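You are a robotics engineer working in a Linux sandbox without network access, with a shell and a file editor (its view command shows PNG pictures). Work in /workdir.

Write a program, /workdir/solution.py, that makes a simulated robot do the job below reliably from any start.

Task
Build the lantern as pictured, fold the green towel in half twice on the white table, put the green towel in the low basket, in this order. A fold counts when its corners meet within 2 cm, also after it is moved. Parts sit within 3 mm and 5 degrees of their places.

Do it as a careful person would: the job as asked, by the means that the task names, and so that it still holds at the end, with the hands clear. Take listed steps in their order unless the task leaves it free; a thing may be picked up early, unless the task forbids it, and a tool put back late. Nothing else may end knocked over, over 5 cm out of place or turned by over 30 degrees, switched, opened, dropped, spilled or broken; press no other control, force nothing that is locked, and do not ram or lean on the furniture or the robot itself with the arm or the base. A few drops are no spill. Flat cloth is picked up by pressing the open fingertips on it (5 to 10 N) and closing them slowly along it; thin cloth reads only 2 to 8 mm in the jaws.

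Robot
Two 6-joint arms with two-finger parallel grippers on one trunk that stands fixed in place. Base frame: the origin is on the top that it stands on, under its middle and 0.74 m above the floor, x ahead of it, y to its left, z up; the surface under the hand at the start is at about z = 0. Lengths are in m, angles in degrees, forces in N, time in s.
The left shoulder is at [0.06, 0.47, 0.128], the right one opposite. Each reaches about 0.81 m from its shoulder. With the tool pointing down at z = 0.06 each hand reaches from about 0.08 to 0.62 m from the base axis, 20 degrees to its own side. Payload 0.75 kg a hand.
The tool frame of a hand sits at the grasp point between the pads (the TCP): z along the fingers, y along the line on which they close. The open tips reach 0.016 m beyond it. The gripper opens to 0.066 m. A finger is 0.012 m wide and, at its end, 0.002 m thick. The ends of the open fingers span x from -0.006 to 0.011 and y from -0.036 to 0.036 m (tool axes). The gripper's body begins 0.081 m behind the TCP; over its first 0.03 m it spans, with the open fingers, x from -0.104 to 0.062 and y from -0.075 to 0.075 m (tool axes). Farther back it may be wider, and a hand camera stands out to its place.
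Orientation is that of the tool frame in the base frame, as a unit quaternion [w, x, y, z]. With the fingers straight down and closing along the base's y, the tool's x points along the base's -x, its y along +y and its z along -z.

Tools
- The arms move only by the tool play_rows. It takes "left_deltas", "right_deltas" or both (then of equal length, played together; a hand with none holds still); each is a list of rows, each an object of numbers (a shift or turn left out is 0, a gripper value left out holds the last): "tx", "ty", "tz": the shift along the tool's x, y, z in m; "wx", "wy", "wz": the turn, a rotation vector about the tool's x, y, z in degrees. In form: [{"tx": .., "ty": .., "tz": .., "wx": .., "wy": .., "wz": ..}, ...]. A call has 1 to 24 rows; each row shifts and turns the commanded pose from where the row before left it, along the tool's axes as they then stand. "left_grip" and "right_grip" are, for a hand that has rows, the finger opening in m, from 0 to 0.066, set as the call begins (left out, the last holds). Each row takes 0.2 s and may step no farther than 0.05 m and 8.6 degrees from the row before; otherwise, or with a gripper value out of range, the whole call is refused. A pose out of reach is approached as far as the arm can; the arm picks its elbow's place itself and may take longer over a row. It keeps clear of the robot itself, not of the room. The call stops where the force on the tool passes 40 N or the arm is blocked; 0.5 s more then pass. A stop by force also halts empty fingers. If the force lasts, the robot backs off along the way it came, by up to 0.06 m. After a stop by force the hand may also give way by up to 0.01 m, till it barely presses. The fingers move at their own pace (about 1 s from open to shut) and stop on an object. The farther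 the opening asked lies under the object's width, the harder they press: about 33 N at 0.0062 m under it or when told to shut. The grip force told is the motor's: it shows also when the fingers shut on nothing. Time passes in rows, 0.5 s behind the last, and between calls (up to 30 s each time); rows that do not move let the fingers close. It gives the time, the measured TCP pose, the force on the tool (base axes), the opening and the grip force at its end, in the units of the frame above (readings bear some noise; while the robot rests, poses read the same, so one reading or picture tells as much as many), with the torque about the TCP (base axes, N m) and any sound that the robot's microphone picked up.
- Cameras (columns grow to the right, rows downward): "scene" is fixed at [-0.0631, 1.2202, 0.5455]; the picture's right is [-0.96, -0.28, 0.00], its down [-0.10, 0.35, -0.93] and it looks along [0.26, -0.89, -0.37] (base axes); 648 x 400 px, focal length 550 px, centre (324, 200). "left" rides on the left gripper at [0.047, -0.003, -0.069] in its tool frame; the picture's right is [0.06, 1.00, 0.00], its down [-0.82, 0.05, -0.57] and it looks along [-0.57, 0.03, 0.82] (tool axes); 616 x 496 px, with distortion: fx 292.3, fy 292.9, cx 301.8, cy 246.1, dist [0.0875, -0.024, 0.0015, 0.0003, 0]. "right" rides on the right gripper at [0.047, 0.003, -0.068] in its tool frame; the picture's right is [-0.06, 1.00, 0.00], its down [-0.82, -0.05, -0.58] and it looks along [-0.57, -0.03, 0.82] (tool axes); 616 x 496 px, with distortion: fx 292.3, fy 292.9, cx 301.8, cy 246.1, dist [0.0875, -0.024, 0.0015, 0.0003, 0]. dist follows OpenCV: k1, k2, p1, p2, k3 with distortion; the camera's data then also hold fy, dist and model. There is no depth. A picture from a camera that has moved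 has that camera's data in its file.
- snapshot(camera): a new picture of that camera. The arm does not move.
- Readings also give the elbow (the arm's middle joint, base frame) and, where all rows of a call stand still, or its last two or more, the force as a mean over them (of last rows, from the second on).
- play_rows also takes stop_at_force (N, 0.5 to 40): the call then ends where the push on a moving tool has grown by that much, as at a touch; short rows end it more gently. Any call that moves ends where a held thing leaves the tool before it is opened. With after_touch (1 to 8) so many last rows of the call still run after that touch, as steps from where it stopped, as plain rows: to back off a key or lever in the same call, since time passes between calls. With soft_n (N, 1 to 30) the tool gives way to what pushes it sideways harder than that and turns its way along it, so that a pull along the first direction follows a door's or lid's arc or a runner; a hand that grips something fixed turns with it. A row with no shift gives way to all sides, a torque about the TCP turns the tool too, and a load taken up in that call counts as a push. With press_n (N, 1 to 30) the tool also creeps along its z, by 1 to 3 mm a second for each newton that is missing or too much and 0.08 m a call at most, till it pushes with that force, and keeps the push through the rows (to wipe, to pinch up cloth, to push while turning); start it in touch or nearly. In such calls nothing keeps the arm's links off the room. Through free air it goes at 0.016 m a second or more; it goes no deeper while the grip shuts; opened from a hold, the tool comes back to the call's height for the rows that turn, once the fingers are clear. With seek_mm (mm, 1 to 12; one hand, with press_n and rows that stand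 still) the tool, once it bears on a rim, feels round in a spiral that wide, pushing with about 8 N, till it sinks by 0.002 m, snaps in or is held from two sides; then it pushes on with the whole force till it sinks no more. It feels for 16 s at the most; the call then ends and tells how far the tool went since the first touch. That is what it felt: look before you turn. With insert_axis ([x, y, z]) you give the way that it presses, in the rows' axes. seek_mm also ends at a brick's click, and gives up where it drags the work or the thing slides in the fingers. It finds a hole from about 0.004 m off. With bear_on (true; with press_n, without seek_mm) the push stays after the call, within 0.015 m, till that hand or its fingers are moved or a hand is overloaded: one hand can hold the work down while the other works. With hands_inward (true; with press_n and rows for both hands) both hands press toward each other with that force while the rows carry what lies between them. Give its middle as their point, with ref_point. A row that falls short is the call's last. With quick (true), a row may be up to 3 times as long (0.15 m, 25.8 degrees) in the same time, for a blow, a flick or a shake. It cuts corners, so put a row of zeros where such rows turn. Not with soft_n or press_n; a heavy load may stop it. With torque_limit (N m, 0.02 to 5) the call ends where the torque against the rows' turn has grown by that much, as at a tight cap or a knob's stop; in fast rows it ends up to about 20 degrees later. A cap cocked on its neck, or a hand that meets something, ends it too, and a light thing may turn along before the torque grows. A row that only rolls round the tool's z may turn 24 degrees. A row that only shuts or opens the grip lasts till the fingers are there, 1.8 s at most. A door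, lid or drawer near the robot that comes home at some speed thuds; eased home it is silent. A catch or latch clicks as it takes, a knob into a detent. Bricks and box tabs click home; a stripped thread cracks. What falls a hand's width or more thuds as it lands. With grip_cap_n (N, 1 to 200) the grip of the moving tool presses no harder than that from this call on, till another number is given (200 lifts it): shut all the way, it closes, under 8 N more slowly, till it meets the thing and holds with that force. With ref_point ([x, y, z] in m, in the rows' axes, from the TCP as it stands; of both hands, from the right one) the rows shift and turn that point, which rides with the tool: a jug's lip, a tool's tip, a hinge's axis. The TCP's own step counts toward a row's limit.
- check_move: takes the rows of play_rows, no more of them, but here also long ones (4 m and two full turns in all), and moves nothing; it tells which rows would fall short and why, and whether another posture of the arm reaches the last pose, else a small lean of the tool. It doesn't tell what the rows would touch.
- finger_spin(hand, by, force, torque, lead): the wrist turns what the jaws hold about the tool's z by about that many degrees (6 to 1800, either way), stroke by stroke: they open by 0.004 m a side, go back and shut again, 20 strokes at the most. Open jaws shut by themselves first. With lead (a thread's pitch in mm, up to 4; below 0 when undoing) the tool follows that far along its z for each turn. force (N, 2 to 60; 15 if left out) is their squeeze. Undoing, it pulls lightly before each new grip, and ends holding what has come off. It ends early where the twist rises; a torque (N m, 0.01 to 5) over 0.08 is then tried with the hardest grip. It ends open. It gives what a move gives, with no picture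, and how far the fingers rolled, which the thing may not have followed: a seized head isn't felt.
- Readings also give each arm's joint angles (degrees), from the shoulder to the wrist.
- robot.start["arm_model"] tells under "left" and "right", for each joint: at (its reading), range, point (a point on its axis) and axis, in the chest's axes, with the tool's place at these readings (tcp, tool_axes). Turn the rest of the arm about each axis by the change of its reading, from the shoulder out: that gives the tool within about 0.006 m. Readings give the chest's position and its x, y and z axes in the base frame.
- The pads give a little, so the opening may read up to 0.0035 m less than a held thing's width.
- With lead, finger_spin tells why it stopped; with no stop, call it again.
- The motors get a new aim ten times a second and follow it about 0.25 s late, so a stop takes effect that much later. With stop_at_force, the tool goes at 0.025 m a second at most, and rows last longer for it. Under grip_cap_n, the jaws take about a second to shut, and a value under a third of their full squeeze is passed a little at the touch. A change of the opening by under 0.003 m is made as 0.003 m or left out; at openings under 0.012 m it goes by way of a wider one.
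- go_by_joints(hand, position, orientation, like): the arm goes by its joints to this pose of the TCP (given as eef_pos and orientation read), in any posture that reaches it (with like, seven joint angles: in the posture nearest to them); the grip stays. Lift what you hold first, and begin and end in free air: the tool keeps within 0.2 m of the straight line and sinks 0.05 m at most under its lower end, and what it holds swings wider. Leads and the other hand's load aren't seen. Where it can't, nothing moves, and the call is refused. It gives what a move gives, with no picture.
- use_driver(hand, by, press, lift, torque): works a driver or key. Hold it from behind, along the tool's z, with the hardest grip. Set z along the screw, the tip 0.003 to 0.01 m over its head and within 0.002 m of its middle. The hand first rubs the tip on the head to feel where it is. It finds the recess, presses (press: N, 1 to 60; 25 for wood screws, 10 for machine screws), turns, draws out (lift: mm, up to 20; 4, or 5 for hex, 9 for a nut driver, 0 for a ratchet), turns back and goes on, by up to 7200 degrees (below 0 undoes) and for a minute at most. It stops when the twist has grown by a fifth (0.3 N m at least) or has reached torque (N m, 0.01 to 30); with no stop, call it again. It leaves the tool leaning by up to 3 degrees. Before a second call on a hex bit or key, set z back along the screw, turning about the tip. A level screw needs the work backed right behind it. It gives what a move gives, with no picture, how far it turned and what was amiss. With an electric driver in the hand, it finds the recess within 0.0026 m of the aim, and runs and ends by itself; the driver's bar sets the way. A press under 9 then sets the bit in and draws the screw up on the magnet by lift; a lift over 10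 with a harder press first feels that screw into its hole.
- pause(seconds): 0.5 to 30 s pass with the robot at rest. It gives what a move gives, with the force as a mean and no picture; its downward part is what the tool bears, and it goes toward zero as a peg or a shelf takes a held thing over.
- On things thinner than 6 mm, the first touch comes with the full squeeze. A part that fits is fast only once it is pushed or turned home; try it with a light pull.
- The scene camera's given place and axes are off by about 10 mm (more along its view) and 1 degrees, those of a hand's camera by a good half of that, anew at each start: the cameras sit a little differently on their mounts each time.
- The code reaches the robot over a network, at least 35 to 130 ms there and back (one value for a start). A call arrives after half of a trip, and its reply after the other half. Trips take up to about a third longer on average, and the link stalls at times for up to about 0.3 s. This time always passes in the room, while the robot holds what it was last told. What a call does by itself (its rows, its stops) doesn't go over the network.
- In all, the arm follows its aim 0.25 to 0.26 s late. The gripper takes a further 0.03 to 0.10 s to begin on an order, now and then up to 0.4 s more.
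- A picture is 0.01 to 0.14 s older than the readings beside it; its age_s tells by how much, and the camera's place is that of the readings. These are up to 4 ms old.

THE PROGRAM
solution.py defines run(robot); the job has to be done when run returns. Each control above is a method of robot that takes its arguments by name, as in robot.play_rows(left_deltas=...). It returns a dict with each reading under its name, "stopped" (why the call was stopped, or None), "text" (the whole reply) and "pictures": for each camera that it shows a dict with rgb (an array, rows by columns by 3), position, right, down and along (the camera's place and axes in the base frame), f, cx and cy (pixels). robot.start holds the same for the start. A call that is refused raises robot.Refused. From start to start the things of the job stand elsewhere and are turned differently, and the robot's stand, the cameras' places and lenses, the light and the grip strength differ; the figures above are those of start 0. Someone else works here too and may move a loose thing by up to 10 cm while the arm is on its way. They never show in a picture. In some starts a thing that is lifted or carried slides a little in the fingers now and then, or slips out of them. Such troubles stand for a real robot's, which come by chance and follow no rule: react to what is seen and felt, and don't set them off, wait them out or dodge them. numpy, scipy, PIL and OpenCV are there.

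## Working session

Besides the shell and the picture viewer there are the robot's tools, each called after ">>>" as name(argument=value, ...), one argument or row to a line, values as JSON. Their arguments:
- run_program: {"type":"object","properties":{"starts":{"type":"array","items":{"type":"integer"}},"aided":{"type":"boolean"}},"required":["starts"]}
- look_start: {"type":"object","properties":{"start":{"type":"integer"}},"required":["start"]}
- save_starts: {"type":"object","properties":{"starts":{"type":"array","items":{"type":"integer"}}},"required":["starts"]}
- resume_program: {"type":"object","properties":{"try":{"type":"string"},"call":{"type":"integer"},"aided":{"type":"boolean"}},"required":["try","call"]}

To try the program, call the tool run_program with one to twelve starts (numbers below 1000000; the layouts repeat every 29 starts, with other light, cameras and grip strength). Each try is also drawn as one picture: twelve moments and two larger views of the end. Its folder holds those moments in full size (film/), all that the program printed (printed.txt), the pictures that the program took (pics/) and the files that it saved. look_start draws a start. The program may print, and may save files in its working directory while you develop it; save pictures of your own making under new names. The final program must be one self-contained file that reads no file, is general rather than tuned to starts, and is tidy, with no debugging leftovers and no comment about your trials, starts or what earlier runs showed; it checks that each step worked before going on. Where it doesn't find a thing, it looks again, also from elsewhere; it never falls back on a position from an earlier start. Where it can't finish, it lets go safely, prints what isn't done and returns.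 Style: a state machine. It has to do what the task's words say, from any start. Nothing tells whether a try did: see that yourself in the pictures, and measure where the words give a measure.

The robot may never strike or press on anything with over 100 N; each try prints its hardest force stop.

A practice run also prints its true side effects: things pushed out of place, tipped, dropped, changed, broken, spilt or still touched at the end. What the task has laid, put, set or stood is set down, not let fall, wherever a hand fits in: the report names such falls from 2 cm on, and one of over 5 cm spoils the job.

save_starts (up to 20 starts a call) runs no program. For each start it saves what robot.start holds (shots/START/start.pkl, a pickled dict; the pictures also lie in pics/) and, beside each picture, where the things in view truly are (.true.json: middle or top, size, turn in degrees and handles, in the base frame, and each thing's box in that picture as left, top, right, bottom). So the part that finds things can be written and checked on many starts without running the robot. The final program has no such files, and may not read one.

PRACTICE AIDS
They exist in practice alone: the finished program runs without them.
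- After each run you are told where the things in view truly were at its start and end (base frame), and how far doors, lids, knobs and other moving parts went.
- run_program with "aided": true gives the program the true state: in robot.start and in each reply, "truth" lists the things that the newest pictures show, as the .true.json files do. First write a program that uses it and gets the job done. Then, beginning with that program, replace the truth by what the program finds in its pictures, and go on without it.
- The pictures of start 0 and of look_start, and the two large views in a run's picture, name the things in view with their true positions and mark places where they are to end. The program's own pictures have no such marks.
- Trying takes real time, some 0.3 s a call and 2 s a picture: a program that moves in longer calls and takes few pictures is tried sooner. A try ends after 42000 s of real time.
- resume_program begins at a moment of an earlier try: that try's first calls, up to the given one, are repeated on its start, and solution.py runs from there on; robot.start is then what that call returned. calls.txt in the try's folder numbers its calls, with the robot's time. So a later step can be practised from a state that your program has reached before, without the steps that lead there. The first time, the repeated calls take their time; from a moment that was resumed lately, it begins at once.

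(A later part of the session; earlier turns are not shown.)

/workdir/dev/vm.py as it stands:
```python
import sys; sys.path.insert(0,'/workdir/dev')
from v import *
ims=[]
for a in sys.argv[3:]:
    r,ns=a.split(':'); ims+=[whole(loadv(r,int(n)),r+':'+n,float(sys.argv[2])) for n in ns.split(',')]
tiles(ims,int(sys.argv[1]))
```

>>> run_program(
  starts=[372,373,374,381,384,385,386,387,388,389,390,391],
  aided=true,
)

```text
start 372: the program ran to its end; ended at 873 s after 523 calls; force stops 0; side effects: none; picture: runs/209_start372/film.png
truly, at the start (base frame, m): lantern foot middle [0.192, 0.168, 0.015], turned -65.0 degrees; lantern cup middle [0.369, 0.345, 0.007], turned 60.0 degrees; lantern tealight middle [0.128, 0.282, 0.009], turned -21.0 degrees; lantern glass middle [0.461, 0.279, 0.035], turned 0.0 degrees; lantern band middle [0.237, 0.439, 0.008], turned 59.0 degrees; lantern crown middle [0.489, 0.186, 0.013], turned -71.0 degrees; green towel middle [0.331, -0.11, 0.004], its own corners [[0.196, -0.343, 0.003], [0.338, -0.219, 0.008], [0.451, 0.131, 0.003], [0.363, -0.051, 0.008]], 81% lying open; white table top [0.35, -0.1, 0.0], turned -90.0 degrees; low basket top [0.384, -0.467, 0.004], turned -91.0 degrees; leaflet middle [0.655, -0.106, 0.133], turned -93.0 degrees; laundry powder box middle [0.7, 0.25, 0.118], turned -90.0 degrees; low basket middle [0.384, -0.467, 0.034], turned -91.0 degrees
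truly, at the end (base frame, m): lantern foot middle [0.432, 0.44, 0.015], turned -33.0 degrees; lantern glass middle [0.433, 0.441, 0.059], turned -10.0 degrees; lantern band middle [0.432, 0.441, 0.032], turned 35.0 degrees; lantern crown middle [0.432, 0.44, 0.1], turned -83.0 degrees; green towel middle [0.378, -0.454, 0.016], its own corners [[0.27, -0.388, 0.007], [0.263, -0.388, 0.012], [0.265, -0.391, 0.018], [0.272, -0.384, 0.023]], 26% lying open; white table top [0.35, -0.1, 0.0], turned -90.0 degrees; low basket top [0.384, -0.467, 0.004], turned -91.0 degrees; low basket middle [0.384, -0.467, 0.034], turned -91.0 degrees; parts bin middle [0.395, -0.66, 0.063], turned -90.0 degrees; lid middle [0.7, -0.45, 0.249], turned -90.0 degrees; parts bin middle [0.651, 0.46, 0.063], turned -90.0 degrees; fabric softener middle [0.7, -0.45, 0.132], turned -90.0 degrees
truly, parts that move: washing machine start button slides from 0 (shut) to 2 (open) mm: -0 at the start, -0 to -0 on the way, -0 at the end
fit_part: the tealight does not go in
fit_part: stopped in row 6 (left hand): the held thing left the tool
check_part: the band does not sit in its place
pick_part: the band has been moved
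pick_part: a finger has come down on the band
Done.

start 373: the program ran to its end; ended at 727 s after 454 calls; force stops 0; side effects: none; picture: runs/209_start373/film.png
truly, at the start (base frame, m): lantern foot middle [0.134, 0.111, 0.015], turned 167.0 degrees; lantern cup middle [0.119, 0.276, 0.007], turned 29.0 degrees; lantern tealight middle [0.248, 0.256, 0.009], turned -6.0 degrees; lantern glass middle [0.459, 0.257, 0.035], turned -156.0 degrees; lantern band middle [0.44, 0.422, 0.008], turned 60.0 degrees; lantern crown middle [0.312, 0.145, 0.013], turned -166.0 degrees; green towel middle [0.36, -0.116, 0.004], its own corners [[0.228, -0.35, 0.003], [0.368, -0.225, 0.008], [0.476, 0.127, 0.003], [0.391, -0.057, 0.008]], 81% lying open; white table top [0.35, -0.1, 0.0], turned -90.0 degrees; low basket top [0.382, -0.455, 0.004], turned -92.0 degrees; leaflet middle [0.637, -0.079, 0.133], turned -87.0 degrees; laundry powder box middle [0.7, 0.25, 0.118], turned -90.0 degrees; low basket middle [0.382, -0.455, 0.034], turned -92.0 degrees; parts bin middle [0.65, 0.46, 0.063], turned -90.0 degrees
truly, at the end (base frame, m): lantern foot middle [0.312, 0.408, 0.015], turned -133.0 degrees; lantern glass middle [0.312, 0.408, 0.059], turned -145.0 degrees; lantern band middle [0.312, 0.409, 0.032], turned 76.0 degrees; lantern crown middle [0.313, 0.409, 0.1], turned -125.0 degrees; green towel middle [0.371, -0.446, 0.017], its own corners [[0.266, -0.379, 0.007], [0.259, -0.377, 0.012], [0.255, -0.381, 0.018], [0.265, -0.384, 0.028]], 27% lying open; white table top [0.35, -0.1, 0.0], turned -90.0 degrees; low basket top [0.382, -0.455, 0.004], turned -92.0 degrees; low basket middle [0.382, -0.455, 0.034], turned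 -92.0 degrees; parts bin middle [0.395, -0.66, 0.063], turned -90.0 degrees; lid middle [0.7, -0.45, 0.249], turned -90.0 degrees; washing machine start button middle [0.213, 0.745, 0.021], slid to -0.0 (shut 0.0, open 0.002); parts bin middle [0.65, 0.46, 0.063], turned -90.0 degrees; fabric softener middle [0.7, -0.45, 0.132], turned -90.0 degrees
truly, parts that move: washing machine start button slides from 0 (shut) to 2 (open) mm: -0 at the start, -0 to -0 on the way, -0 at the end; washing machine power button slides from 0 (shut) to 2 (open) mm: -0 at the start, -0 to -0 on the way, -0 at the end
pick_part: the fingers have missed the band
Done.

start 374: the program ran to its end; ended at 807 s after 543 calls; force stops 0; side effects: none; picture: runs/209_start374/film.png
truly, at the start (base frame, m): lantern foot middle [0.25, 0.51, 0.015], turned 92.0 degrees; lantern cup middle [0.288, 0.637, 0.007], turned 18.0 degrees; lantern tealight middle [0.455, 0.516, 0.009], turned 28.0 degrees; lantern glass middle [0.413, 0.386, 0.035], turned -54.0 degrees; lantern band middle [0.353, 0.486, 0.008], turned -2.0 degrees; lantern crown middle [0.24, 0.386, 0.013], turned 20.0 degrees; green towel middle [0.371, 0.088, 0.004], its own corners [[0.238, -0.146, 0.003], [0.378, -0.021, 0.008], [0.489, 0.33, 0.003], [0.402, 0.147, 0.008]], 81% lying open; white table top [0.35, 0.1, 0.0], turned -90.0 degrees; low basket top [0.35, -0.254, 0.004], turned -90.0 degrees; low basket middle [0.35, -0.254, 0.034], turned -90.0 degrees; laundry powder box middle [0.7, 0.45, 0.118], turned -90.0 degrees; leaflet middle [0.662, 0.057, 0.133], turned -89.0 degrees
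truly, at the end (base frame, m): lantern foot middle [0.398, 0.618, 0.015], turned 102.0 degrees; lantern glass middle [0.399, 0.618, 0.059], turned -11.0 degrees; lantern band middle [0.399, 0.619, 0.032], turned 21.0 degrees; lantern crown middle [0.4, 0.618, 0.1], turned 69.0 degrees; green towel middle [0.348, -0.245, 0.017], its own corners [[0.239, -0.19, 0.007], [0.233, -0.184, 0.013], [0.232, -0.181, 0.019], [0.238, -0.177, 0.025]], 27% lying open; white table top [0.35, 0.1, 0.0], turned -90.0 degrees; low basket top [0.35, -0.254, 0.004], turned -90.0 degrees; parts bin middle [0.395, -0.46, 0.063], turned -90.0 degrees; low basket middle [0.35, -0.254, 0.034], turned -90.0 degrees; parts bin middle [0.65, -0.46, 0.063], turned -90.0 degrees; lid middle [0.7, -0.25, 0.249], turned -90.0 degrees; laundry powder box middle [0.7, 0.45, 0.118], turned -90.0 degrees
Done.

start 381: the program ran to its end; ended at 714 s after 431 calls; force stops 0; side effects: none; picture: runs/209_start381/film.png
truly, at the start (base frame, m): lantern foot middle [0.289, 0.175, 0.015], turned -179.0 degrees; lantern cup middle [0.455, 0.324, 0.007], turned 58.0 degrees; lantern tealight middle [0.44, 0.204, 0.009], turned 66.0 degrees; lantern glass middle [0.55, 0.311, 0.035], turned 105.0 degrees; lantern crown middle [0.239, 0.35, 0.013], turned -5.0 degrees; green towel middle [0.405, -0.105, 0.004], its own corners [[0.269, -0.337, 0.003], [0.411, -0.214, 0.008], [0.526, 0.136, 0.003], [0.437, -0.046, 0.008]], 81% lying open; white table top [0.35, -0.1, 0.0], turned -90.0 degrees; low basket top [0.455, -0.468, 0.004], turned -91.0 degrees; leaflet middle [0.66, -0.116, 0.133], turned -89.0 degrees; laundry powder box middle [0.7, 0.25, 0.118], turned -90.0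 degrees; low basket middle [0.455, -0.468, 0.034], turned -91.0 degrees; parts bin middle [0.65, 0.46, 0.063], turned -90.0 degrees
truly, at the end (base frame, m): lantern foot middle [0.332, 0.43, 0.015], turned -134.0 degrees; lantern glass middle [0.333, 0.43, 0.059], turned 134.0 degrees; lantern band middle [0.333, 0.429, 0.032], turned 177.0 degrees; lantern crown middle [0.333, 0.43, 0.1], turned 25.0 degrees; green towel middle [0.462, -0.456, 0.017], its own corners [[0.357, -0.391, 0.007], [0.35, -0.387, 0.012], [0.349, -0.391, 0.018], [0.356, -0.384, 0.023]], 27% lying open; white table top [0.35, -0.1, 0.0], turned -90.0 degrees; low basket top [0.455, -0.468, 0.004], turned -91.0 degrees; low basket middle [0.455, -0.468, 0.034], turned -91.0 degrees; parts bin middle [0.395, -0.66, 0.063], turned -90.0 degrees; lid middle [0.7, -0.45, 0.249], turned -90.0 degrees; parts bin middle [0.65, 0.46, 0.063], turned -90.0 degrees; fabric softener middle [0.7, -0.45, 0.132], turned -90.0 degrees
truly, parts that move: washing machine start button slides from 0 (shut) to 2 (open) mm: -0 at the start, -0 to -0 on the way, -0 at the end
place_foot: stopped in row 6 (left hand): the held thing left the tool
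place_foot: the foot has been moved
pick_part: the glass has been moved
pick_part: a finger has come down on the glass
Done.

start 384: the program ran to its end; ended at 758 s after 460 calls; force stops 0; side effects: none; picture: runs/209_start384/film.png
truly, at the start (base frame, m): lantern foot middle [0.139, 0.131, 0.015], turned 148.0 degrees; lantern cup middle [0.267, 0.408, 0.007], turned -86.0 degrees; lantern tealight middle [0.35, 0.235, 0.009], turned -60.0 degrees; lantern glass middle [0.539, 0.197, 0.035], turned 154.0 degrees; lantern band middle [0.445, 0.315, 0.008], turned 156.0 degrees; lantern crown middle [0.174, 0.343, 0.013], turned 86.0 degrees; green towel middle [0.371, -0.112, 0.004], its own corners [[0.237, -0.346, 0.003], [0.378, -0.221, 0.008], [0.489, 0.13, 0.003], [0.402, -0.053, 0.008]], 81% lying open; white table top [0.35, -0.1, 0.0], turned -90.0 degrees; low basket top [0.407, -0.45, 0.004], turned -89.0 degrees; leaflet middle [0.653, -0.1, 0.133], turned -87.0 degrees; low basket middle [0.407, -0.45, 0.034], turned -89.0 degrees; laundry powder box middle [0.7, 0.25, 0.118], turned -90.0 degrees
truly, at the end (base frame, m): lantern foot middle [0.379, 0.421, 0.015], turned -141.0 degrees; lantern glass middle [0.38, 0.422, 0.059], turned 175.0 degrees; lantern band middle [0.38, 0.422, 0.032], turned 169.0 degrees; lantern crown middle [0.38, 0.423, 0.1], turned 126.0 degrees; green towel middle [0.394, -0.439, 0.016], its own corners [[0.283, -0.382, 0.007], [0.28, -0.378, 0.013], [0.277, -0.377, 0.019], [0.284, -0.373, 0.024]], 27% lying open; white table top [0.35, -0.1, 0.0], turned -90.0 degrees; low basket top [0.407, -0.45, 0.004], turned -89.0 degrees; low basket middle [0.407, -0.45, 0.034], turned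 -89.0 degrees; parts bin middle [0.395, -0.66, 0.063], turned -90.0 degrees; lid middle [0.7, -0.45, 0.249], turned -90.0 degrees; parts bin middle [0.65, 0.46, 0.063], turned -90.0 degrees; fabric softener middle [0.7, -0.45, 0.132], turned -90.0 degrees
truly, parts that move: washing machine start button slides from 0 (shut) to 2 (open) mm: -0 at the start, -0 to -0 on the way, -0 at the end
Done.

start 385: the program ran to its end; ended at 384 s after 236 calls; force stops 0; side effects: none; picture: runs/209_start385/film.png
truly, at the start (base frame, m): lantern foot middle [0.117, 0.14, 0.015], turned 4.0 degrees; lantern cup middle [0.349, 0.216, 0.007], turned -60.0 degrees; lantern tealight middle [0.499, 0.31, 0.009], turned -14.0 degrees; lantern glass middle [0.501, 0.219, 0.035], turned 113.0 degrees; lantern band middle [0.291, 0.386, 0.008], turned 102.0 degrees; lantern crown middle [0.021, 0.237, 0.013], turned -83.0 degrees; green towel middle [0.343, -0.126, 0.004], its own corners [[0.21, -0.36, 0.003], [0.351, -0.235, 0.008], [0.461, 0.116, 0.003], [0.374, -0.067, 0.008]], 81% lying open; white table top [0.35, -0.1, 0.0], turned -90.0 degrees; low basket top [0.459, -0.453, 0.004], turned -87.0 degrees; leaflet middle [0.638, -0.085, 0.133], turned -92.0 degrees; laundry powder box middle [0.7, 0.25, 0.118], turned -90.0 degrees; low basket middle [0.459, -0.453, 0.034], turned -87.0 degrees; parts bin middle [0.65, 0.46, 0.063], turned -90.0 degrees
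truly, at the end (base frame, m): lantern foot middle [0.405, 0.435, 0.015], turned 74.0 degrees; lantern glass middle [0.406, 0.435, 0.059], turned 141.0 degrees; lantern band middle [0.406, 0.435, 0.032], turned 108.0 degrees; lantern crown middle [0.405, 0.436, 0.1], turned 16.0 degrees; green towel middle [0.281, -0.038, 0.01], its own corners [[0.269, -0.288, 0.003], [0.311, -0.101, 0.008], [0.406, 0.032, 0.004], [0.217, 0.017, 0.036]], 57% lying open; white table top [0.35, -0.1, 0.0], turned -90.0 degrees; low basket top [0.459, -0.453, 0.004], turned -87.0 degrees; low basket middle [0.459, -0.453, 0.034], turned -87.0 degrees; parts bin middle [0.395, -0.66, 0.063], turned -90.0 degrees
truly, parts that move: washing machine start button slides from 0 (shut) to 2 (open) mm: -0 at the start, -0 to -0 on the way, -0 at the end
pick_part: stopped in row 3 (left hand): the held thing left the tool
check_fold: a corner of the fold is not to be seen
check_fold: a corner of the fold is not to be seen
check_fold: a corner of the fold is not to be seen

start 386: the program ran to its end; ended at 445 s after 258 calls; force stops 0; side effects: none; picture: runs/209_start386/film.png
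truly, at the start (base frame, m): lantern foot middle [0.141, 0.184, 0.015], turned -78.0 degrees; lantern cup middle [0.386, 0.445, 0.007], turned -2.0 degrees; lantern tealight middle [0.081, 0.289, 0.009], turned 32.0 degrees; lantern glass middle [0.552, 0.216, 0.035], turned -13.0 degrees; lantern band middle [0.272, 0.33, 0.008], turned -167.0 degrees; lantern crown middle [0.343, 0.22, 0.013], turned 152.0 degrees; green towel middle [0.371, -0.112, 0.004], its own corners [[0.238, -0.346, 0.003], [0.378, -0.221, 0.008], [0.489, 0.13, 0.003], [0.402, -0.053, 0.008]], 81% lying open; white table top [0.35, -0.1, 0.0], turned -90.0 degrees; low basket top [0.389, -0.456, 0.004], turned -91.0 degrees; leaflet middle [0.656, -0.124, 0.133], turned -90.0 degrees; laundry powder box middle [0.7, 0.25, 0.118], turned -90.0 degrees; low basket middle [0.389, -0.456, 0.034], turned -91.0 degrees; parts bin middle [0.65, 0.46, 0.063], turned -90.0 degrees
truly, at the end (base frame, m): lantern foot middle [0.275, 0.454, 0.015], turned -8.0 degrees; lantern cup middle [0.275, 0.454, 0.031], turned -2.0 degrees; lantern tealight middle [-0.003, 0.301, 0.009], turned 32.0 degrees; lantern glass middle [0.552, 0.216, 0.035], turned -13.0 degrees; lantern band middle [0.272, 0.33, 0.008], turned -167.0 degrees; lantern crown middle [0.343, 0.22, 0.013], turned 152.0 degrees; green towel middle [0.371, -0.112, 0.004], its own corners [[0.238, -0.346, 0.003], [0.378, -0.221, 0.008], [0.489, 0.13, 0.003], [0.402, -0.053, 0.008]], 81% lying open; white table top [0.35, -0.1, 0.0], turned -90.0 degrees; low basket top [0.389, -0.456, 0.004], turned -91.0 degrees; low basket middle [0.389, -0.456, 0.034], turned -91.0 degrees; parts bin middle [0.395, -0.66, 0.063], turned -90.0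 degrees
truly, parts that move: washing machine start button slides from 0 (shut) to 2 (open) mm: -0 at the start, -0 to -0 on the way, -0 at the end
pick_part: the tealight has been moved
pick_part: a finger has come down on the tealight
pick_part: a finger has come down on the tealight
pick_part: a finger has come down on the tealight
pick_part: a finger has come down on the tealight
pick_part: a finger has come down on the tealight
pick_part: a finger has come down on the tealight
pick_part: a finger has come down on the tealight
pick_part: a finger has come down on the tealight
pick_part: a finger has come down on the tealight
pick_part: a finger has come down on the tealight
pick_part: a finger has come down on the tealight
pick_part: a finger has come down on the tealight
pick_part: a finger has come down on the tealight
pick_part: a finger has come down on the tealight
pick_part: a finger has come down on the tealight

start 387: the program ran to its end; ended at 952 s after 616 calls; force stops 0; side effects: none; picture: runs/209_start387/film.png
truly, at the start (base frame, m): lantern foot middle [0.25, 0.448, 0.015], turned -96.0 degrees; lantern cup middle [0.178, 0.316, 0.007], turned -46.0 degrees; lantern tealight middle [0.347, 0.594, 0.009], turned -167.0 degrees; lantern glass middle [0.366, 0.498, 0.035], turned 93.0 degrees; lantern band middle [0.582, 0.505, 0.008], turned 28.0 degrees; lantern crown middle [0.404, 0.37, 0.013], turned 5.0 degrees; green towel middle [0.371, 0.088, 0.004], its own corners [[0.237, -0.146, 0.003], [0.378, -0.021, 0.008], [0.489, 0.33, 0.003], [0.402, 0.147, 0.008]], 81% lying open; white table top [0.35, 0.1, 0.0], turned -90.0 degrees; low basket top [0.366, -0.256, 0.004], turned -89.0 degrees; parts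 bin middle [0.395, -0.46, 0.063], turned -90.0 degrees; low basket middle [0.366, -0.256, 0.034], turned -89.0 degrees; parts bin middle [0.65, -0.46, 0.063], turned -90.0 degrees; fabric softener middle [0.7, -0.25, 0.132], turned -90.0 degrees; laundry powder box middle [0.7, 0.45, 0.118], turned -90.0 degrees
truly, at the end (base frame, m): lantern foot middle [0.224, 0.635, 0.015], turned -49.0 degrees; lantern glass middle [0.225, 0.635, 0.059], turned 132.0 degrees; lantern band middle [0.225, 0.635, 0.032], turned -152.0 degrees; lantern crown middle [0.224, 0.636, 0.1], turned 59.0 degrees; green towel middle [0.357, -0.247, 0.017], its own corners [[0.256, -0.177, 0.007], [0.248, -0.178, 0.01], [0.243, -0.187, 0.016], [0.254, -0.174, 0.026]], 27% lying open; white table top [0.35, 0.1, 0.0], turned -90.0 degrees; low basket top [0.366, -0.256, 0.004], turned -89.0 degrees; parts bin middle [0.395, -0.46, 0.063], turned -90.0 degrees; low basket middle [0.366, -0.256, 0.034], turned -89.0 degrees; parts bin middle [0.65, -0.46, 0.063], turned -90.0 degrees; laundry powder box middle [0.708, 0.451, 0.118], turned -93.0 degrees
truly, parts that move: washing machine start button slides from 0 (shut) to 2 (open) mm: -0 at the start, -0 to -0 on the way, -0 at the end; washing machine power button slides from 0 (shut) to 2 (open) mm: -0 at the start, -0 to -0 on the way, -0 at the end
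place_foot: stopped in row 4 (left hand): the held thing left the tool
check_part: the tealight does not sit in its place
pick_part: the fingers have missed the band
fit_part: stopped in row 3 (left hand): the held thing left the tool
check_part: the band does not sit in its place
pick_part: the fingers have missed the band
pick_part: the fingers have missed the band
pick_part: the fingers have missed the band
Done.

start 388: the program ran to its end; ended at 796 s after 478 calls; force stops 0; side effects: none; picture: runs/209_start388/film.png
truly, at the start (base frame, m): lantern foot middle [0.186, 0.151, 0.015], turned 120.0 degrees; lantern cup middle [0.523, 0.125, 0.007], turned -84.0 degrees; lantern tealight middle [0.304, 0.174, 0.009], turned 174.0 degrees; lantern glass middle [0.411, 0.269, 0.035], turned -107.0 degrees; lantern band middle [0.347, 0.455, 0.008], turned 5.0 degrees; lantern crown middle [0.53, 0.238, 0.013], turned -146.0 degrees; green towel middle [0.371, -0.112, 0.004], its own corners [[0.238, -0.346, 0.003], [0.378, -0.221, 0.008], [0.489, 0.13, 0.003], [0.402, -0.053, 0.008]], 81% lying open; white table top [0.35, -0.1, 0.0], turned -90.0 degrees; low basket top [0.377, -0.463, 0.004], turned -90.0 degrees; leaflet middle [0.661, -0.131, 0.133], turned -91.0 degrees
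truly, at the end (base frame, m): lantern foot middle [0.245, 0.386, 0.015], turned 160.0 degrees; lantern glass middle [0.245, 0.386, 0.059], turned -97.0 degrees; lantern band middle [0.246, 0.385, 0.032], turned -26.0 degrees; lantern crown middle [0.246, 0.386, 0.1], turned -157.0 degrees; green towel middle [0.373, -0.463, 0.017], its own corners [[0.276, -0.392, 0.007], [0.263, -0.397, 0.01], [0.273, -0.377, 0.016], [0.28, -0.373, 0.018]], 27% lying open; white table top [0.35, -0.1, 0.0], turned -90.0 degrees; low basket top [0.377, -0.463, 0.004], turned -90.0 degrees; low basket middle [0.377, -0.463, 0.034], turned -90.0 degrees; parts bin middle [0.395, -0.66, 0.063], turned -90.0 degrees; lid middle [0.7, -0.45, 0.249], turned -90.0 degrees; parts bin middle [0.65, 0.46, 0.063], turned -90.0 degrees; fabric softener middle [0.7, -0.45, 0.132], turned -90.0 degrees
truly, parts that move: washing machine start button slides from 0 (shut) to 2 (open) mm: -0 at the start, -0 to -0 on the way, -0 at the end
pick_part: the fingers have missed the band
pick_part: the fingers have missed the band
pick_part: the fingers have missed the band
pick_up_towel: the lowest layer is not in the hold
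Done.

start 389: the program ran to its end; ended at 787 s after 505 calls; force stops 0; side effects: none; picture: runs/209_start389/film.png
truly, at the start (base frame, m): lantern foot middle [0.16, 0.131, 0.015], turned -118.0 degrees; lantern cup middle [0.277, 0.189, 0.007], turned 27.0 degrees; lantern tealight middle [0.507, 0.171, 0.009], turned -15.0 degrees; lantern glass middle [0.342, 0.339, 0.035], turned 134.0 degrees; lantern band middle [0.543, 0.304, 0.008], turned -126.0 degrees; green towel middle [0.328, -0.108, 0.004], its own corners [[0.206, -0.348, 0.003], [0.341, -0.216, 0.008], [0.435, 0.139, 0.003], [0.357, -0.047, 0.008]], 81% lying open; white table top [0.35, -0.1, 0.0], turned -90.0 degrees; low basket top [0.364, -0.454, 0.004], turned -88.0 degrees; leaflet middle [0.644, -0.091, 0.133], turned -88.0 degrees; low basket middle [0.364, -0.454, 0.034], turned -88.0 degrees; laundry powder box middle [0.7, 0.25, 0.118], turned -90.0 degrees
truly, at the end (base frame, m): lantern foot middle [0.412, 0.438, 0.015], turned -47.0 degrees; lantern glass middle [0.412, 0.438, 0.059], turned 164.0 degrees; lantern band middle [0.412, 0.438, 0.032], turned -51.0 degrees; lantern crown middle [0.412, 0.439, 0.1], turned 65.0 degrees; green towel middle [0.347, -0.438, 0.017], its own corners [[0.24, -0.376, 0.007], [0.233, -0.373, 0.012], [0.23, -0.373, 0.018], [0.239, -0.374, 0.035]], 27% lying open; white table top [0.35, -0.1, 0.0], turned -90.0 degrees; low basket top [0.364, -0.454, 0.004], turned -88.0 degrees; low basket middle [0.364, -0.454, 0.034], turned -88.0 degrees; parts bin middle [0.395, -0.66, 0.063], turned -90.0 degrees; parts bin middle [0.65, 0.46, 0.063], turned -90.0 degrees; lid middle [0.7, -0.45, 0.249], turned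 -90.0 degrees; fabric softener middle [0.7, -0.45, 0.132], turned -90.0 degrees
truly, parts that move: washing machine start button slides from 0 (shut) to 2 (open) mm: -0 at the start, -0 to -0 on the way, -0 at the end
pick_part: the glass has been moved
Done.

start 390: the program ran to its end; ended at 764 s after 475 calls; force stops 0; side effects: none; picture: runs/209_start390/film.png
truly, at the start (base frame, m): lantern foot middle [0.315, 0.181, 0.015], turned -98.0 degrees; lantern cup middle [0.3, 0.396, 0.007], turned 127.0 degrees; lantern tealight middle [0.38, 0.299, 0.009], turned 3.0 degrees; lantern glass middle [0.47, 0.228, 0.035], turned -88.0 degrees; lantern band middle [0.474, 0.323, 0.008], turned -30.0 degrees; green towel middle [0.387, -0.113, 0.004], its own corners [[0.253, -0.347, 0.003], [0.394, -0.222, 0.008], [0.505, 0.129, 0.003], [0.418, -0.054, 0.008]], 81% lying open; white table top [0.35, -0.1, 0.0], turned -90.0 degrees; low basket top [0.399, -0.453, 0.004], turned -90.0 degrees; leaflet middle [0.648, -0.105, 0.133], turned -93.0 degrees; low basket middle [0.399, -0.453, 0.034], turned -90.0 degrees; laundry powder box middle [0.7, 0.25, 0.118], turned -90.0 degrees
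truly, at the end (base frame, m): lantern foot middle [0.415, 0.428, 0.015], turned -58.0 degrees; lantern glass middle [0.416, 0.429, 0.059], turned -63.0 degrees; lantern band middle [0.416, 0.429, 0.032], turned -7.0 degrees; lantern crown middle [0.417, 0.429, 0.1], turned 9.0 degrees; green towel middle [0.391, -0.446, 0.017], its own corners [[0.284, -0.382, 0.007], [0.275, -0.387, 0.01], [0.278, -0.386, 0.02], [0.283, -0.377, 0.027]], 25% lying open; white table top [0.35, -0.1, 0.0], turned -90.0 degrees; low basket top [0.399, -0.453, 0.004], turned -90.0 degrees; low basket middle [0.399, -0.453, 0.034], turned -90.0 degrees; parts bin middle [0.395, -0.66, 0.063], turned -90.0 degrees; washing machine start button middle [0.214, 0.745, 0.021], slid to -0.0 (shut 0.0, open 0.002); parts bin middle [0.65, 0.46, 0.063], turned -90.0 degrees; fabric softener middle [0.7, -0.45, 0.132], turned -90.0 degrees
truly, parts that move: washing machine start button slides from 0 (shut) to 2 (open) mm: -0 at the start, -0 to -0 on the way, -0 at the end; washing machine power button slides from 0 (shut) to 2 (open) mm: -0 at the start, -0 to -0 on the way, -0 at the end
pick_part: the cup has been moved
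fit_part: the tealight does not go in
Done.

start 391: the program ran to its end; ended at 701 s after 422 calls; force stops 0; side effects: none; picture: runs/209_start391/film.png
truly, at the start (base frame, m): lantern foot middle [0.416, 0.208, 0.015], turned -89.0 degrees; lantern cup middle [0.208, 0.188, 0.007], turned -88.0 degrees; lantern tealight middle [0.214, 0.041, 0.009], turned 145.0 degrees; lantern glass middle [0.154, 0.304, 0.035], turned 5.0 degrees; lantern band middle [0.316, 0.342, 0.008], turned 150.0 degrees; lantern crown middle [0.524, 0.315, 0.013], turned 101.0 degrees; green towel middle [0.388, -0.112, 0.004], its own corners [[0.251, -0.344, 0.003], [0.394, -0.221, 0.008], [0.509, 0.128, 0.003], [0.42, -0.054, 0.008]], 81% lying open; white table top [0.35, -0.1, 0.0], turned -90.0 degrees; leaflet middle [0.654, -0.117, 0.133], turned -86.0 degrees; low basket middle [0.405, -0.469, 0.034], turned -91.0 degrees; laundry powder box middle [0.7, 0.25, 0.118], turned -90.0 degrees
truly, at the end (base frame, m): lantern foot middle [0.403, 0.433, 0.015], turned -60.0 degrees; lantern glass middle [0.404, 0.434, 0.059], turned 44.0 degrees; lantern band middle [0.405, 0.434, 0.032], turned -179.0 degrees; lantern crown middle [0.404, 0.434, 0.1], turned -160.0 degrees; green towel middle [0.401, -0.457, 0.019], its own corners [[0.304, -0.378, 0.007], [0.296, -0.388, 0.011], [0.302, -0.378, 0.019], [0.304, -0.377, 0.03]], 26% lying open; white table top [0.35, -0.1, 0.0], turned -90.0 degrees; low basket middle [0.405, -0.469, 0.034], turned -91.0 degrees; parts bin middle [0.395, -0.66, 0.063], turned -90.0 degrees; parts bin middle [0.65, 0.46, 0.063], turned -90.0 degrees; washing machine start button middle [0.213, 0.745, 0.021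], slid to -0.0 (shut 0.0, open 0.002); fabric softener middle [0.7, -0.45, 0.132], turned -90.0 degrees
truly, parts that move: washing machine start button slides from 0 (shut) to 2 (open) mm: -0 at the start, -0 to -0 on the way, -0 at the end
place_foot: the foot has been moved
Done.
```

```bash
cd /workdir && python3 dev/tb.py 209 | sed 's/[a-z_]* ![^|]*|/!/g'; python3 dev/t_w.py 209 | cut -c1-25,75-130; awk '/== find_basket/{f=1} f' runs/209_start385/notes.txt | grep -v "^#\|^room\|^basket" | sed -e 's/| out.*//' -e 's/| rel.*//' -e 's/  */ /g' | cut -c1-130 | head -48
```

```text
372 !!!!!F2 p11,13,2 l1,3,0 M13 | L13 | S0 |pick w10.6 |
      BASKET p6,4,-9 l0,3,-4 M15 |tug L17 F8 r25 p7,5,-2 l0,3,-4 M9 | L9
373 !F2 p11,12,-11 l2,4,6 M23 |tug L26 F8 p11,13,-7 l4,6,6 M20 |tug L19 F7 p10,13,-4 l5,7,6 M17 |tug L14 F5 p11,14,2 l6,8,7 M16 | L11 | S3 |pick w10.3 |
      BASKET p7,11,1 l-2,2,5 M11 | L11
374 F2 p9,19,-2 l-2,0,-4 M21 |sl p9,19,-2 l-3,-1,-4 M21 |tug L24 F7 p11,22,2 l-2,2,-4 M22 |tug L21 F7 p12,22,5 l-3,2,-5 M22 |tug L17 F9 p12,22,8 l-2,4,-4 M22 |tug L14 F9 p11,21,22 l-2,5,-2 M22 |tug L19 F5 p11,22,27 l-2,3,-3 M27 | L27 | S0 |sl p11,21,26 l-1,3,-2 M26 | L18 | S0 |pick w10.1 |
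      BASKET p6,7,1 l-6,-9,-13 M13 | L6
381 !!!!F2 p8,15,9 l0,7,3 M16 | L7 | S2 |pick w9.2 |
      BASKET p7,8,1 l-4,0,-7 M9 | L10
384 F2 p7,13,-1 l-5,-3,-5 M14 |tug L14 F7 p10,15,2 l-4,-2,-5 M15 | L13 | S0 |pick w10.4 |
      BASKET p4,5,-9 l-5,-6,-11 M14 |tug L17 F11 r22 p3,6,-1 l-4,-5,-9 M9 | L8
385 !!!chec !a corner of the fold is not to be seen
386 !!!!!!!!!!!!!!!pick !a finger has come down on the tealight
387 !!!!!!!!F2 p11,11,-5 l2,7,-2 M18 |sl p11,10,-6 l3,8,-2 M18 |tug L19 F7 p12,14,-2 l6,9,-3 M20 |tug L17 F7 p11,14,0 l7,10,-4 M19 |tug L15 F8 p10,14,3 l8,9,-5 M17 | L12 | S0 |sl p11,14,2 l7,10,-4 M18 | L14 | S0 |pick w9.9 |
      BASKET p8,13,-2 l2,9,-3 M19 |tug L17 F6 r19 p8,13,2 l1,10,-3 M17 | L13
388 !!!F2 p10,4,-1 l1,-14,-13 M17 | L9 | S0 |pick w8.5!let_go p10,5,0 l-4,-23,-21 M23 | L10 | S0 |pick w9.2 |
      BASKET p13,3,-4 l5,-15,-19 M29 | L10
389 !F2 p10,19,2 l-3,2,3 M19 |tug L22 F8 p11,26,11 l-4,2,1 M26 |tug L17 F5 p11,24,12 l-4,2,1 M24 | L17 | S5 |pick w12.1 |
      BASKET p6,5,-7 l-3,-2,-3 M13 |tug L18 F11 r16 p6,8,-2 l-3,-3,-3 M10 |tug L14 F10 r8 p7,10,1 l-3,-3,-2 M10 | L8
390 !!F2 p9,12,5 l5,7,6 M13 | L11 |SIDE L9 F5 p10,12,5 l6,5,-3 M13 | S0 |pick w10.6 |
      BASKET p9,6,1 l5,4,-5 M12 | L9
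391 !F2 p14,2,0 l7,-2,-3 M17 |tug L16 F6 p14,3,2 l10,-5,-4 M18 |tug L14 F6 p13,3,3 l12,-5,-5 M19 | L13 | S0 |pick w9.6 |
      BASKET p8,2,0 l10,0,-1 M13 | L10
209t373 w  5.7  4.6  4.6 25, -1 goalerr 13,  4  p 11, 12,-11 l  2,  4,  6  a 43.4
209t374 w  6.8  4.7  4.7 27,  1 goalerr 15,  4  p  9, 19, -2 l -2,  0, -4  a 42.7
209t388 w  5.0  4.9  4.7 23,  3 goalerr 14,  1  p 10,  4, -1 l  1,-14,-13  a 43.0
209t372 w  6.5  6.1  6.1 -4,  0 goalerr 11, -1  p 11, 13,  2 l  1,  3,  0  a 44.2
209t381 w  6.5  6.1  6.1 -8,  0 goalerr 14,  4  p  8, 15,  9 l  0,  7,  3  a 43.3
209t390 w  6.7  6.2  5.0 25, -1 goalerr 18,  2  p  9, 12,  5 l  5,  7,  6  a 44.1
209t391 w  7.0  6.4  6.4 18, 18 goalerr 18, -2  p 14,  2,  0 l  7, -2, -3  a 43.7
209t387 w  7.2  6.8  6.8 17,  9 goalerr 16,  4  p 11, 11, -5 l  2,  7, -2  a 42.7
209t389 w  7.7  7.0  7.0 19, -1 goalerr 14, 14  p 10, 19,  2 l -3,  2,  3  a 42.9
209t384 w 11.2 10.8 10.8 -7,  0 goalerr 12, -6  p  7, 13, -1 l -5, -3, -5  a 44.1
== find_basket call 168 real 334
== look_at_towel call 175 real 349
spread 0 1072.1 [ 339.5 -117.3] 6.3 [ 214.1 -358.3] [ 510.5 -322. ] [457.8 122.4] [175.6 88.8]
== open_flap call 185 real 365
corner [370.3 -62.2] 190.1 100.1 0.95 0.94
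take right touch 3.7 shut [-1.8 -1.4 1.9] 1.5 lean 0.0 w 4.0
carried [ 0.2 -0.2 -1.4] 4.0
TRUTH 269,-288,3 311,-101,8 406,32,4 216,17,36 
== look_at_towel call 204 real 471
spread 1 761.6 [288.1 -55.7] 10.5 [ 214.5 -267.6] [ 402.5 -171.6] [404. 122.5] [131.1 93.8]
== check_fold call 212 real 482
corner [ 219.6 -225.3] 484.5 379.5 0.73 0.22
corner [ 237.5 -248.6] 487.5 382.5 0.79 0.18
corner [ 248.5 -264.6] 487.5 361.5 0.94 0.09
TROUBLE a corner of the fold is not to be seen
== let_go call 215 real 486
TRUTH 269,-288,3 311,-101,8 406,32,4 217,17,36 
== look_at_towel call 216 real 487
spread 1 746.0 [287.1 -56.4] 12.5 [ 214.5 -268.3] [ 400.6 -171.6] [398. 139.9] [135.4 74.4]
== check_fold call 223 real 494
corner [ 217.8 -224.6] 482.0 380.0 0.75 0.22
corner [ 235.5 -247.3] 485.0 380.0 0.81 0.16
corner [ 248.5 -265.3] 485.0 362.0 0.92 0.11
TROUBLE a corner of the fold is not to be seen
== let_go call 225 real 496
TRUTH 269,-288,3 311,-101,8 406,32,4 217,17,36 
== look_at_towel call 226 real 497
spread 1 747.9 [286.1 -55.5] 12.5 [ 213.8 -265.1] [ 400.6 -171.6] [394.9 139.6] [135.3 74.9]
== check_fold call 234 real 505
corner [ 218.9 -224.8] 484.5 379.5 0.72 0.20
corner [ 237.8 -249.1] 487.5 382.5 0.77 0.20
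corner [ 247.8 -266.1] 484.5 364.5 0.90 0.11
TROUBLE a corner of the fold is not to be seen
== end let_go call 236 real 508
```

```bash
cd /workdir && sed -n '184,212p' runs/209_start385/calls.txt | cut -c1-110; awk '/== open_flap/{f=1} f' runs/209_start385/notes.txt | grep "^#\|^==" | head -12 | tr '\n' ' '; echo; awk '/the tealight has been moved/{f=1} f' runs/209_start386/notes.txt | cut -c1-170 | head -32
```

```text
184 304.4 s play_rows
185 304.4 s snapshot
186 309.0 s play_rows
187 309.1 s snapshot
188 312.3 s play_rows
189 313.7 s play_rows
190 314.5 s play_rows
191 316.0 s play_rows
192 316.8 s play_rows
193 317.6 s play_rows
194 318.4 s play_rows
195 319.2 s play_rows
196 322.0 s play_rows
197 324.2 s play_rows
198 326.4 s play_rows
199 327.8 s play_rows
200 331.0 s play_rows
201 334.2 s play_rows
202 336.0 s play_rows
203 337.6 s play_rows
204 337.8 s snapshot
205 342.2 s play_rows
206 342.3 s snapshot
207 344.7 s play_rows
208 347.7 s play_rows
209 347.8 s snapshot
210 350.9 s play_rows
211 353.1 s play_rows
212 353.2 s snapshot
== open_flap call 185 real 365 # 61 == look_at_towel call 204 real 471 # 62 # 63 # 64 == check_fold call 212 real 482 # 65 == let_go call 215 real 486 == look_at_towel call 216 real 487 # 66 # 67 
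TROUBLE the tealight has been moved
== put_back call 79 real 164
== pick_part call 82 real 168
# 30
pick tealight -114.0 20 [  5.2 304.7  -2. ] [1.00 1.00]
# 31
pick tealight -114.0 20 [  7.8 304.   -2. ] [1.00 1.00]
TROUBLE a finger has come down on the tealight
== put_back call 93 real 186
== pick_part call 96 real 189
# 32
pick tealight -120.0 15 [  7.2 303.9  -2. ] [1.00 1.00]
# 33
pick tealight -120.0 15 [  7.6 304.7  -1.3] [1.00 1.00]
TROUBLE a finger has come down on the tealight
== put_back call 101 real 196
== pick_part call 105 real 201
# 34
pick tealight -116.0 20 [  5.  304.7  -2. ] [1.00 1.00]
# 35
pick tealight -116.0 20 [  8.  304.1  -2. ] [1.00 1.00]
TROUBLE a finger has come down on the tealight
== put_back call 116 real 218
== pick_part call 119 real 223
# 36
pick tealight -122.0 15 [  6.9 303.8  -2. ] [1.00 1.00]
# 37
pick tealight -122.0 15 [  7.7 304.4  -1.4] [0.99 0.99]
TROUBLE a finger has come down on the tealight
== put_back call 124 real 231
== pick_part call 128 real 235
# 38
```

```bash
cd /workdir && sed -n '150,242p;256,330p' src/50_lantern.py
```

```text
                    ways.append((room / MM - awkward - 0.04 * abs(wrapped(yaw - bearing)), yaw, lean))
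        return ways

    def best_way(self, shape, part, leans, headroom=0.06, pitch=10):
        """The best of yaws that lie `pitch` apart; each new try turns them on, so that the fingers meet other spots."""
        bearing, widest = self.arm.bearing(part.p), 160 if shape is BAND else 130
        turns = wrapped(np.arange(0, 360, pitch) + 0.4 * pitch * self.tries - bearing)
        ways = self.rated_ways(shape, part, bearing + turns[np.abs(turns) < widest], leans, headroom)
        if not ways:
            raise Trouble(f"the {shape.name} is out of reach")
        return max(ways)[1:]

    def way_to_lying(self, shape, part):
        """The end of a lying part that is to be its foot, and the yaw and lean that let the hand stand it up."""
        ways = []
        for end in (part, Pose(part.outward(UP * shape.height), tipped(-part.R[:, 2]))):
            for side, lean in np.ndindex(2, 4):
                yaw, lean = heading(end.R[:, 2]) + 180 * side, (40 + 5 * lean) * (1 - 2 * side)
                if self.rated_ways(shape, Pose(self.stood_at), self.arm.bearing(self.stood_at) + np.arange(-120, 121, 20), [lean]):
                    remote = length(end.p - self.stood_at) / 0.008         # a thing topples away from where it stood
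                    ways += [(merit - remote, *way, end) for merit, *way in self.rated_ways(shape, end, [yaw], [lean])]
        if not ways:
            raise Trouble(f"the {shape.name} lies out of reach")
        return max(ways, key=lambda way: way[0])[1:]

    def find_foot(self, view, slack, in_hand=None):
        """Sights the foot under the parts that sit on it; a large slack searches the table round about."""
        def others(foot):
            things = {**self.standing(), **self.stack(foot), **(in_hand or {})}
            return {shape: pose for shape, pose in things.items() if shape is not FOOT}

        place = self.places[FOOT]
        if slack > 0.02:
            place = search_table(view, FOOT, Pose(place), others(place), slack).p
        found = sight(view, FOOT, Pose(place), others(place), min(slack, 0.012), least=0.75)
        if found and found.extent > 0.2 and abs(found.pose.p[2]) < 0.006:
            self.places[FOOT], self.foot_lost = found.pose.p, False
            note("foot", found.pose.p / MM, found)
            return True
        return False

    def find_loose(self, view, shape):
        """Searches the table round the part's last place, away from the other parts."""
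        others = self.standing(but=shape)
        found = sight(view, shape, search_table(view, shape, Pose(self.places[shape]), {}, 0.12), others, 0.006, least=0.55)
        if not found or found.extent < 0.5 or abs(found.pose.p[2]) > shape.doubt or not colour_fits(found):
            return False
        if any(length((found.at_level(0) - pose.p)[:2]) < 0.8 * (shape.radius + other.radius) for other, pose in others.items()):
            return False
        self.places[shape] = found.at_level(0)
        return True

    def look_for(self, shape):
        """Looks for a part that is not where it was: from near by, then from all over."""
        arm, was = self.arm, self.places[shape]
        stations = sorted(SURVEY + SURVEY_AGAIN, key=lambda s: length(
            (arm.shoulder + direction(s[0]) * s[1] + direction(s[0] + s[3]) * 0.08 - was)[:2]))
        self.tilt, self.part_lost = np.eye(3), False
        for station in stations:
            view, = self.look_around([station])
            found = [s for s in spot_parts(view, PARTS, max(0.012, shape.doubt)) if s.shape is shape]
            if found:
                self.places[shape] = found[0].at_level(0)
            if self.find_foot(view, 0.12) if shape is FOOT else found or self.find_loose(view, shape):
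                return
            lying = shape is GLASS and spot_lying(view, shape)
            if lying:
                self.places[shape], self.tilt = lying.p, lying.R
                note("lying", lying.p / MM, heading(lying.R[:, 2]))
                return
        self.part_lost = True
        raise Trouble(f"the {shape.name} is not in sight")

    def carry(self, shape, goal):
        """Takes the held part to a pose: round the other things rather than over them, and no higher than it takes."""
        arm, things, hull = self.arm, self.standing(but=shape), hand_hull(self.arm.opening)
        start, end = (at_height((pose * self.held).p, 0) for pose in (arm.target, goal))
        ways = []
        for aside in (0.0, 0.04, -0.04, 0.08, -0.08, 0.12, -0.12):
            bend = np.cross(UP, unit(end - start)) * aside
            way = np.vstack([np.linspace(start, (start + end) / 2 + bend, 10), np.linspace((start + end) / 2 + bend, end, 10)])
            gaps = {other: np.linalg.norm(way[:, :2] - pose.p[:2], axis=1).min() for other, pose in things.items()}
            height = max([0.02] + [things[other].p[2] + other.height for other in things if gaps[other] < 0.17]) + 0.022 + GRIP[shape][1]
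            free = min([0.01] + [gaps[other] - other.radius - shape.radius for other in self.places if other not in (shape, FOOT)])
            poses = [arm.target.toward(goal, share).shifted(bend * (1 - abs(2 * share - 1))) for share in (0.25, 0.5, 0.75)]
            room = min(0.025, *(self.ground.chart.lookup(self.ground.room, pose.outward(hull)).min() for pose in poses))
            middle = arm.above(poses[1], height)
            if not aside or arm.reaches(middle):
                ways.append((free + room - 0.15 * abs(aside), height, [middle] if aside else []))
        _, height, stops = max(ways, key=lambda way: way[0])
        for pose in stops + [goal]:
            arm.travel(pose, height)

    def pick(self, shape):
        arm, part = self.arm, Pose(self.places[shape], self.tilt)
        level, askew = part.p[2] if part.p[2] > 0.01 else 0.0, part.tilt() > 1
        self.tries += 1
        if is_lying(part):
            yaw, self.lean, part = self.way_to_lying(shape, part)
            over = UP * (shape.radius + 0.015)
        else:
            yaw, self.lean = self.best_way(shape, part, range(-20, 36, 5), pitch=22.5 if shape is BAND else 10)
            over = part.R[:, 2] * (shape.height - GRIP[shape][1] + 0.004)
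        back = -direction(yaw) * (0.005 if shape is BAND else 0.0)       # the band is nudged into the jaws
        least = 0.42 if shape is BAND else 0.55                          # its inside mirrors the table
        lookout = self.gripping(shape, part.shifted(over), yaw, self.lean) * Pose([0.012, 0, -0.045])
        arm.travel(lookout, CLEAR_HEIGHT, self.opening_for(shape))
        for slack in (0.012, 0.003):
            found = sight(arm.look(), shape, part, self.standing(but=shape), slack, lean=4 if askew else 0.3, least=least)
            if not found:
                self.look_for(shape)
                raise Trouble(f"the {shape.name} has been moved")
            ray = found.pose.p - found.view.camera.p
            place = found.pose.p + ray * (np.clip(found.pose.p[2], level - 0.002, level + 0.004) - found.pose.p[2]) / ray[2]
            part = Pose(place, tipped(found.pose.R[:, 2] * [1, 1, not is_lying(part)]) if askew else part.R)
            hover = self.gripping(shape, part.shifted(over + back), yaw, self.lean)
            note("pick", shape.name, yaw, self.lean, place / MM, found)
            for attempt in range(6):
                miss = (hover.outward(TIPS) - arm.tips) @ about_z(yaw)
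                if length(miss) < 0.002 and abs(miss[1]) < max(0.0005, (self.opening_for(shape) - GRIP[shape][2]) / 5):
                    break
                arm.play(arm.ease_down(hover, 0.005))
                if slack > 0.01:
                    break
        self.places[shape], self.tilt = place, part.R
        self.stood_at = self.stood_at if level else place
        grip = self.gripping(shape, part, yaw, self.lean)
        arm.move(grip.shifted(back), grip.shifted(-1.4 * back), step=0.003, free=False)
        for attempt in range(3):
            high = arm.tips[2] - grip.outward(TIPS)[2]
            if abs(high) < 0.001:
                break
            if high > 0.005:
                raise Trouble(f"a finger has come down on the {shape.name}")
            arm.move(arm.target.shifted(-UP * high), step=0.001, free=False)
        if shape is BAND:
            place = self.places[BAND] = at_height(arm.tips + direction(yaw) * GRIP[BAND][0], place[2])
        arm.hold_still(5, grip=BAND_SQUEEZE if shape is BAND else 0)
        self.held, self.taken_at, self.width = arm.pose.inverse() * Pose(place, part.R), arm.target, arm.opening
        note("gripped", arm.opening / MM, (arm.pose.p - arm.target.p) / MM, arm.force)
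        if abs(arm.opening - GRIP[shape][2]) > (0.0008 if shape is BAND else 0.005):
            raise Trouble(f"the fingers have missed the {shape.name}")
        arm.move(arm.target.shifted(unit(over) * 0.04), step=0.01)
        self.measure_held(shape, arm.look(), 0.005, 4 if askew else 1.5)

    def is_holding(self):
        least = BAND_SQUEEZE + 0.0006 if self.width > BAND_SQUEEZE + 0.0015 else max(0.03, self.width - 0.003)
        return self.held is not None and least < self.arm.opening < self.width + 0.002

    def measure_held(self, shape, view, slack=0.004, lean=1.5):
        found = sight(view, shape, view.tool * self.held, self.standing(but=shape), slack, lean, least=0.45)
        if not found or not self.is_holding():
            raise Trouble(f"the {shape.name} is not held as it should be")
        self.held = view.tool.inverse() * found.pose
        note("held", self.held.p / MM, found.pose.R[:2, 2] * 57.3, found, self.arm.opening / MM)

    def measure_seat(self, shape, view, slack):
        """The lantern's axis at table level, from the outlines of the foot and the glass; None if neither shows."""
        in_hand = {shape: view.tool * self.held}
        seen = self.find_foot(view, slack, in_hand)
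        found = [self.places[FOOT]] if seen else []
        foot, things = self.places[FOOT], {**self.standing(), **in_hand}
        glass = GLASS in self.fitted and sight(view, GLASS, things.pop(GLASS), things, least=0.6)
        if glass and glass.extent > 0.2:
            ray = glass.pose.outward(UP * GLASS.height) - view.camera.p
            rim = view.camera.p + ray * (foot[2] + SEAT[GLASS] + GLASS.height - view.camera.p[2]) / ray[2]
            note("glass", rim / MM, glass)
            if length((rim - foot)[:2]) < 0.004:
```

```bash
cd /workdir && sed -n '125,151p' src/50_lantern.py; grep -n "def joints_for" -A32 src/30_arm.py; grep -n "def reaches" -A8 src/30_arm.py; grep "^pick tea" runs/209_start386/notes.txt | awk '{printf "%s/%s ",$3,$4}'; grep "^foot" runs/209_start386/notes.txt | tail -1; python3 dev/vm.py 4 0.6 209_start386:31,33 209_start385:61,62
```

```text
    def gripping(self, shape, part, yaw, lean):
        """The hand's pose when it holds a part that has this pose; yaw and lean count as if the part stood upright."""
        ahead, height, _ = GRIP[shape]
        height += 0.004 * np.sin(np.radians(abs(lean)))
        return part.shifted(-UP * 0.007 * is_lying(part)) * tips_at(UP * height - direction(yaw) * ahead, hand_axes(yaw, lean))

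    def opening_for(self, shape):
        return min(OPEN, GRIP[shape][2] + 0.012)

    def rated_ways(self, shape, part, yaws, leans, headroom=0.06):
        """The yaws and leans at which the hand can take a part that has this pose, rated by their ease and the room round it."""
        posts = [(*pose.p[:2], other.radius, pose.p[2] + other.height) for other, pose in self.standing(but=shape).items()
                 if length((pose.p - part.p)[:2]) > 0.015]
        base = self.arm.shoulder[:2]
        posts = np.array(posts + [(*base, 0.11, 0.012), (*base, 0.06, 0.2), (0, 0, 0.05, 0.5)])
        hull, bearing = hand_hull(self.opening_for(shape)), self.arm.bearing(part.p)
        ways = []
        for lean in leans:
            for yaw in yaws:
                pose = self.gripping(shape, part, yaw, lean)
                joints = [self.arm.joints_for(p, margin=5) for p in (pose, pose.shifted(UP * headroom))]
                if all(q is not None and q[2] > 36 for q in joints):
                    points = pose.outward(hull)
                    room = min(clearance(points, posts), 0.02) + min(self.ground.chart.lookup(self.ground.room, points).min(), 0.01)
                    awkward = 0.7 * abs(lean + 10) if shape is BAND else (0.5 if lean < 0 else 0.2) * abs(lean)
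                    ways.append((room / MM - awkward - 0.04 * abs(wrapped(yaw - bearing)), yaw, lean))
        return ways
65:    def joints_for(self, pose, margin=0.0):
66-        """The readings at which the hand truly has this pose; None where it cannot."""
67-        joints = self.solve(pose * Pose.of(self.errors[6:]).inverse())
68-        if joints is None:
69-            return None
70-        joints = joints - self.errors[:6]
71-        elbow = self.shoulder + about_z(joints[0]) @ about_y(joints[1]) @ UPPER_ARM
72-        free = (JOINT_LIMITS[0] + margin < joints).all() and (joints < JOINT_LIMITS[1] - margin).all() and elbow[1] > ELBOW_LIMIT
73-        return joints if free else None
74-
75-    def reaches(self, *poses):
76-        return all(self.joints_for(pose) is not None for pose in poses)
77-
78-    @property
79-    def pose(self):
80-        return self.true_pose(self.joints)
81-
82-    @property
83-    def tips(self):
84-        return self.pose.outward(TIPS)
85-
86-    @property
87-    def target(self):
88-        return self.true_pose(self.aim)
89-
90-    def bearing(self, point):
91-        return heading(np.asarray(point)[:2] - self.shoulder[:2])
92-
93-    def needs(self, pose):
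94-        joints = self.joints_for(pose)
95-        if joints is None:
96-            raise Trouble(f"the {self.side} hand cannot reach {pose.p.round(3)}")
97-        return joints
75:    def reaches(self, *poses):
76-        return all(self.joints_for(pose) is not None for pose in poses)
77-
78-    @property
79-    def pose(self):
80-        return self.true_pose(self.joints)
81-
82-    @property
83-    def tips(self):
-114.0/20 -114.0/20 -120.0/15 -120.0/15 -116.0/20 -116.0/20 -122.0/15 -122.0/15 -118.0/20 -118.0/20 -114.0/20 -114.0/20 -120.0/15 -120.0/15 -116.0/20 -116.0/20 -122.0/15 -122.0/15 -118.0/20 -118.0/20 -114.0/20 -114.0/20 -120.0/15 -120.0/15 -116.0/20 -116.0/20 -122.0/15 -122.0/15 -118.0/20 -118.0/20 foot [284.2 453.2  -1.5] [1.00 1.00]
```

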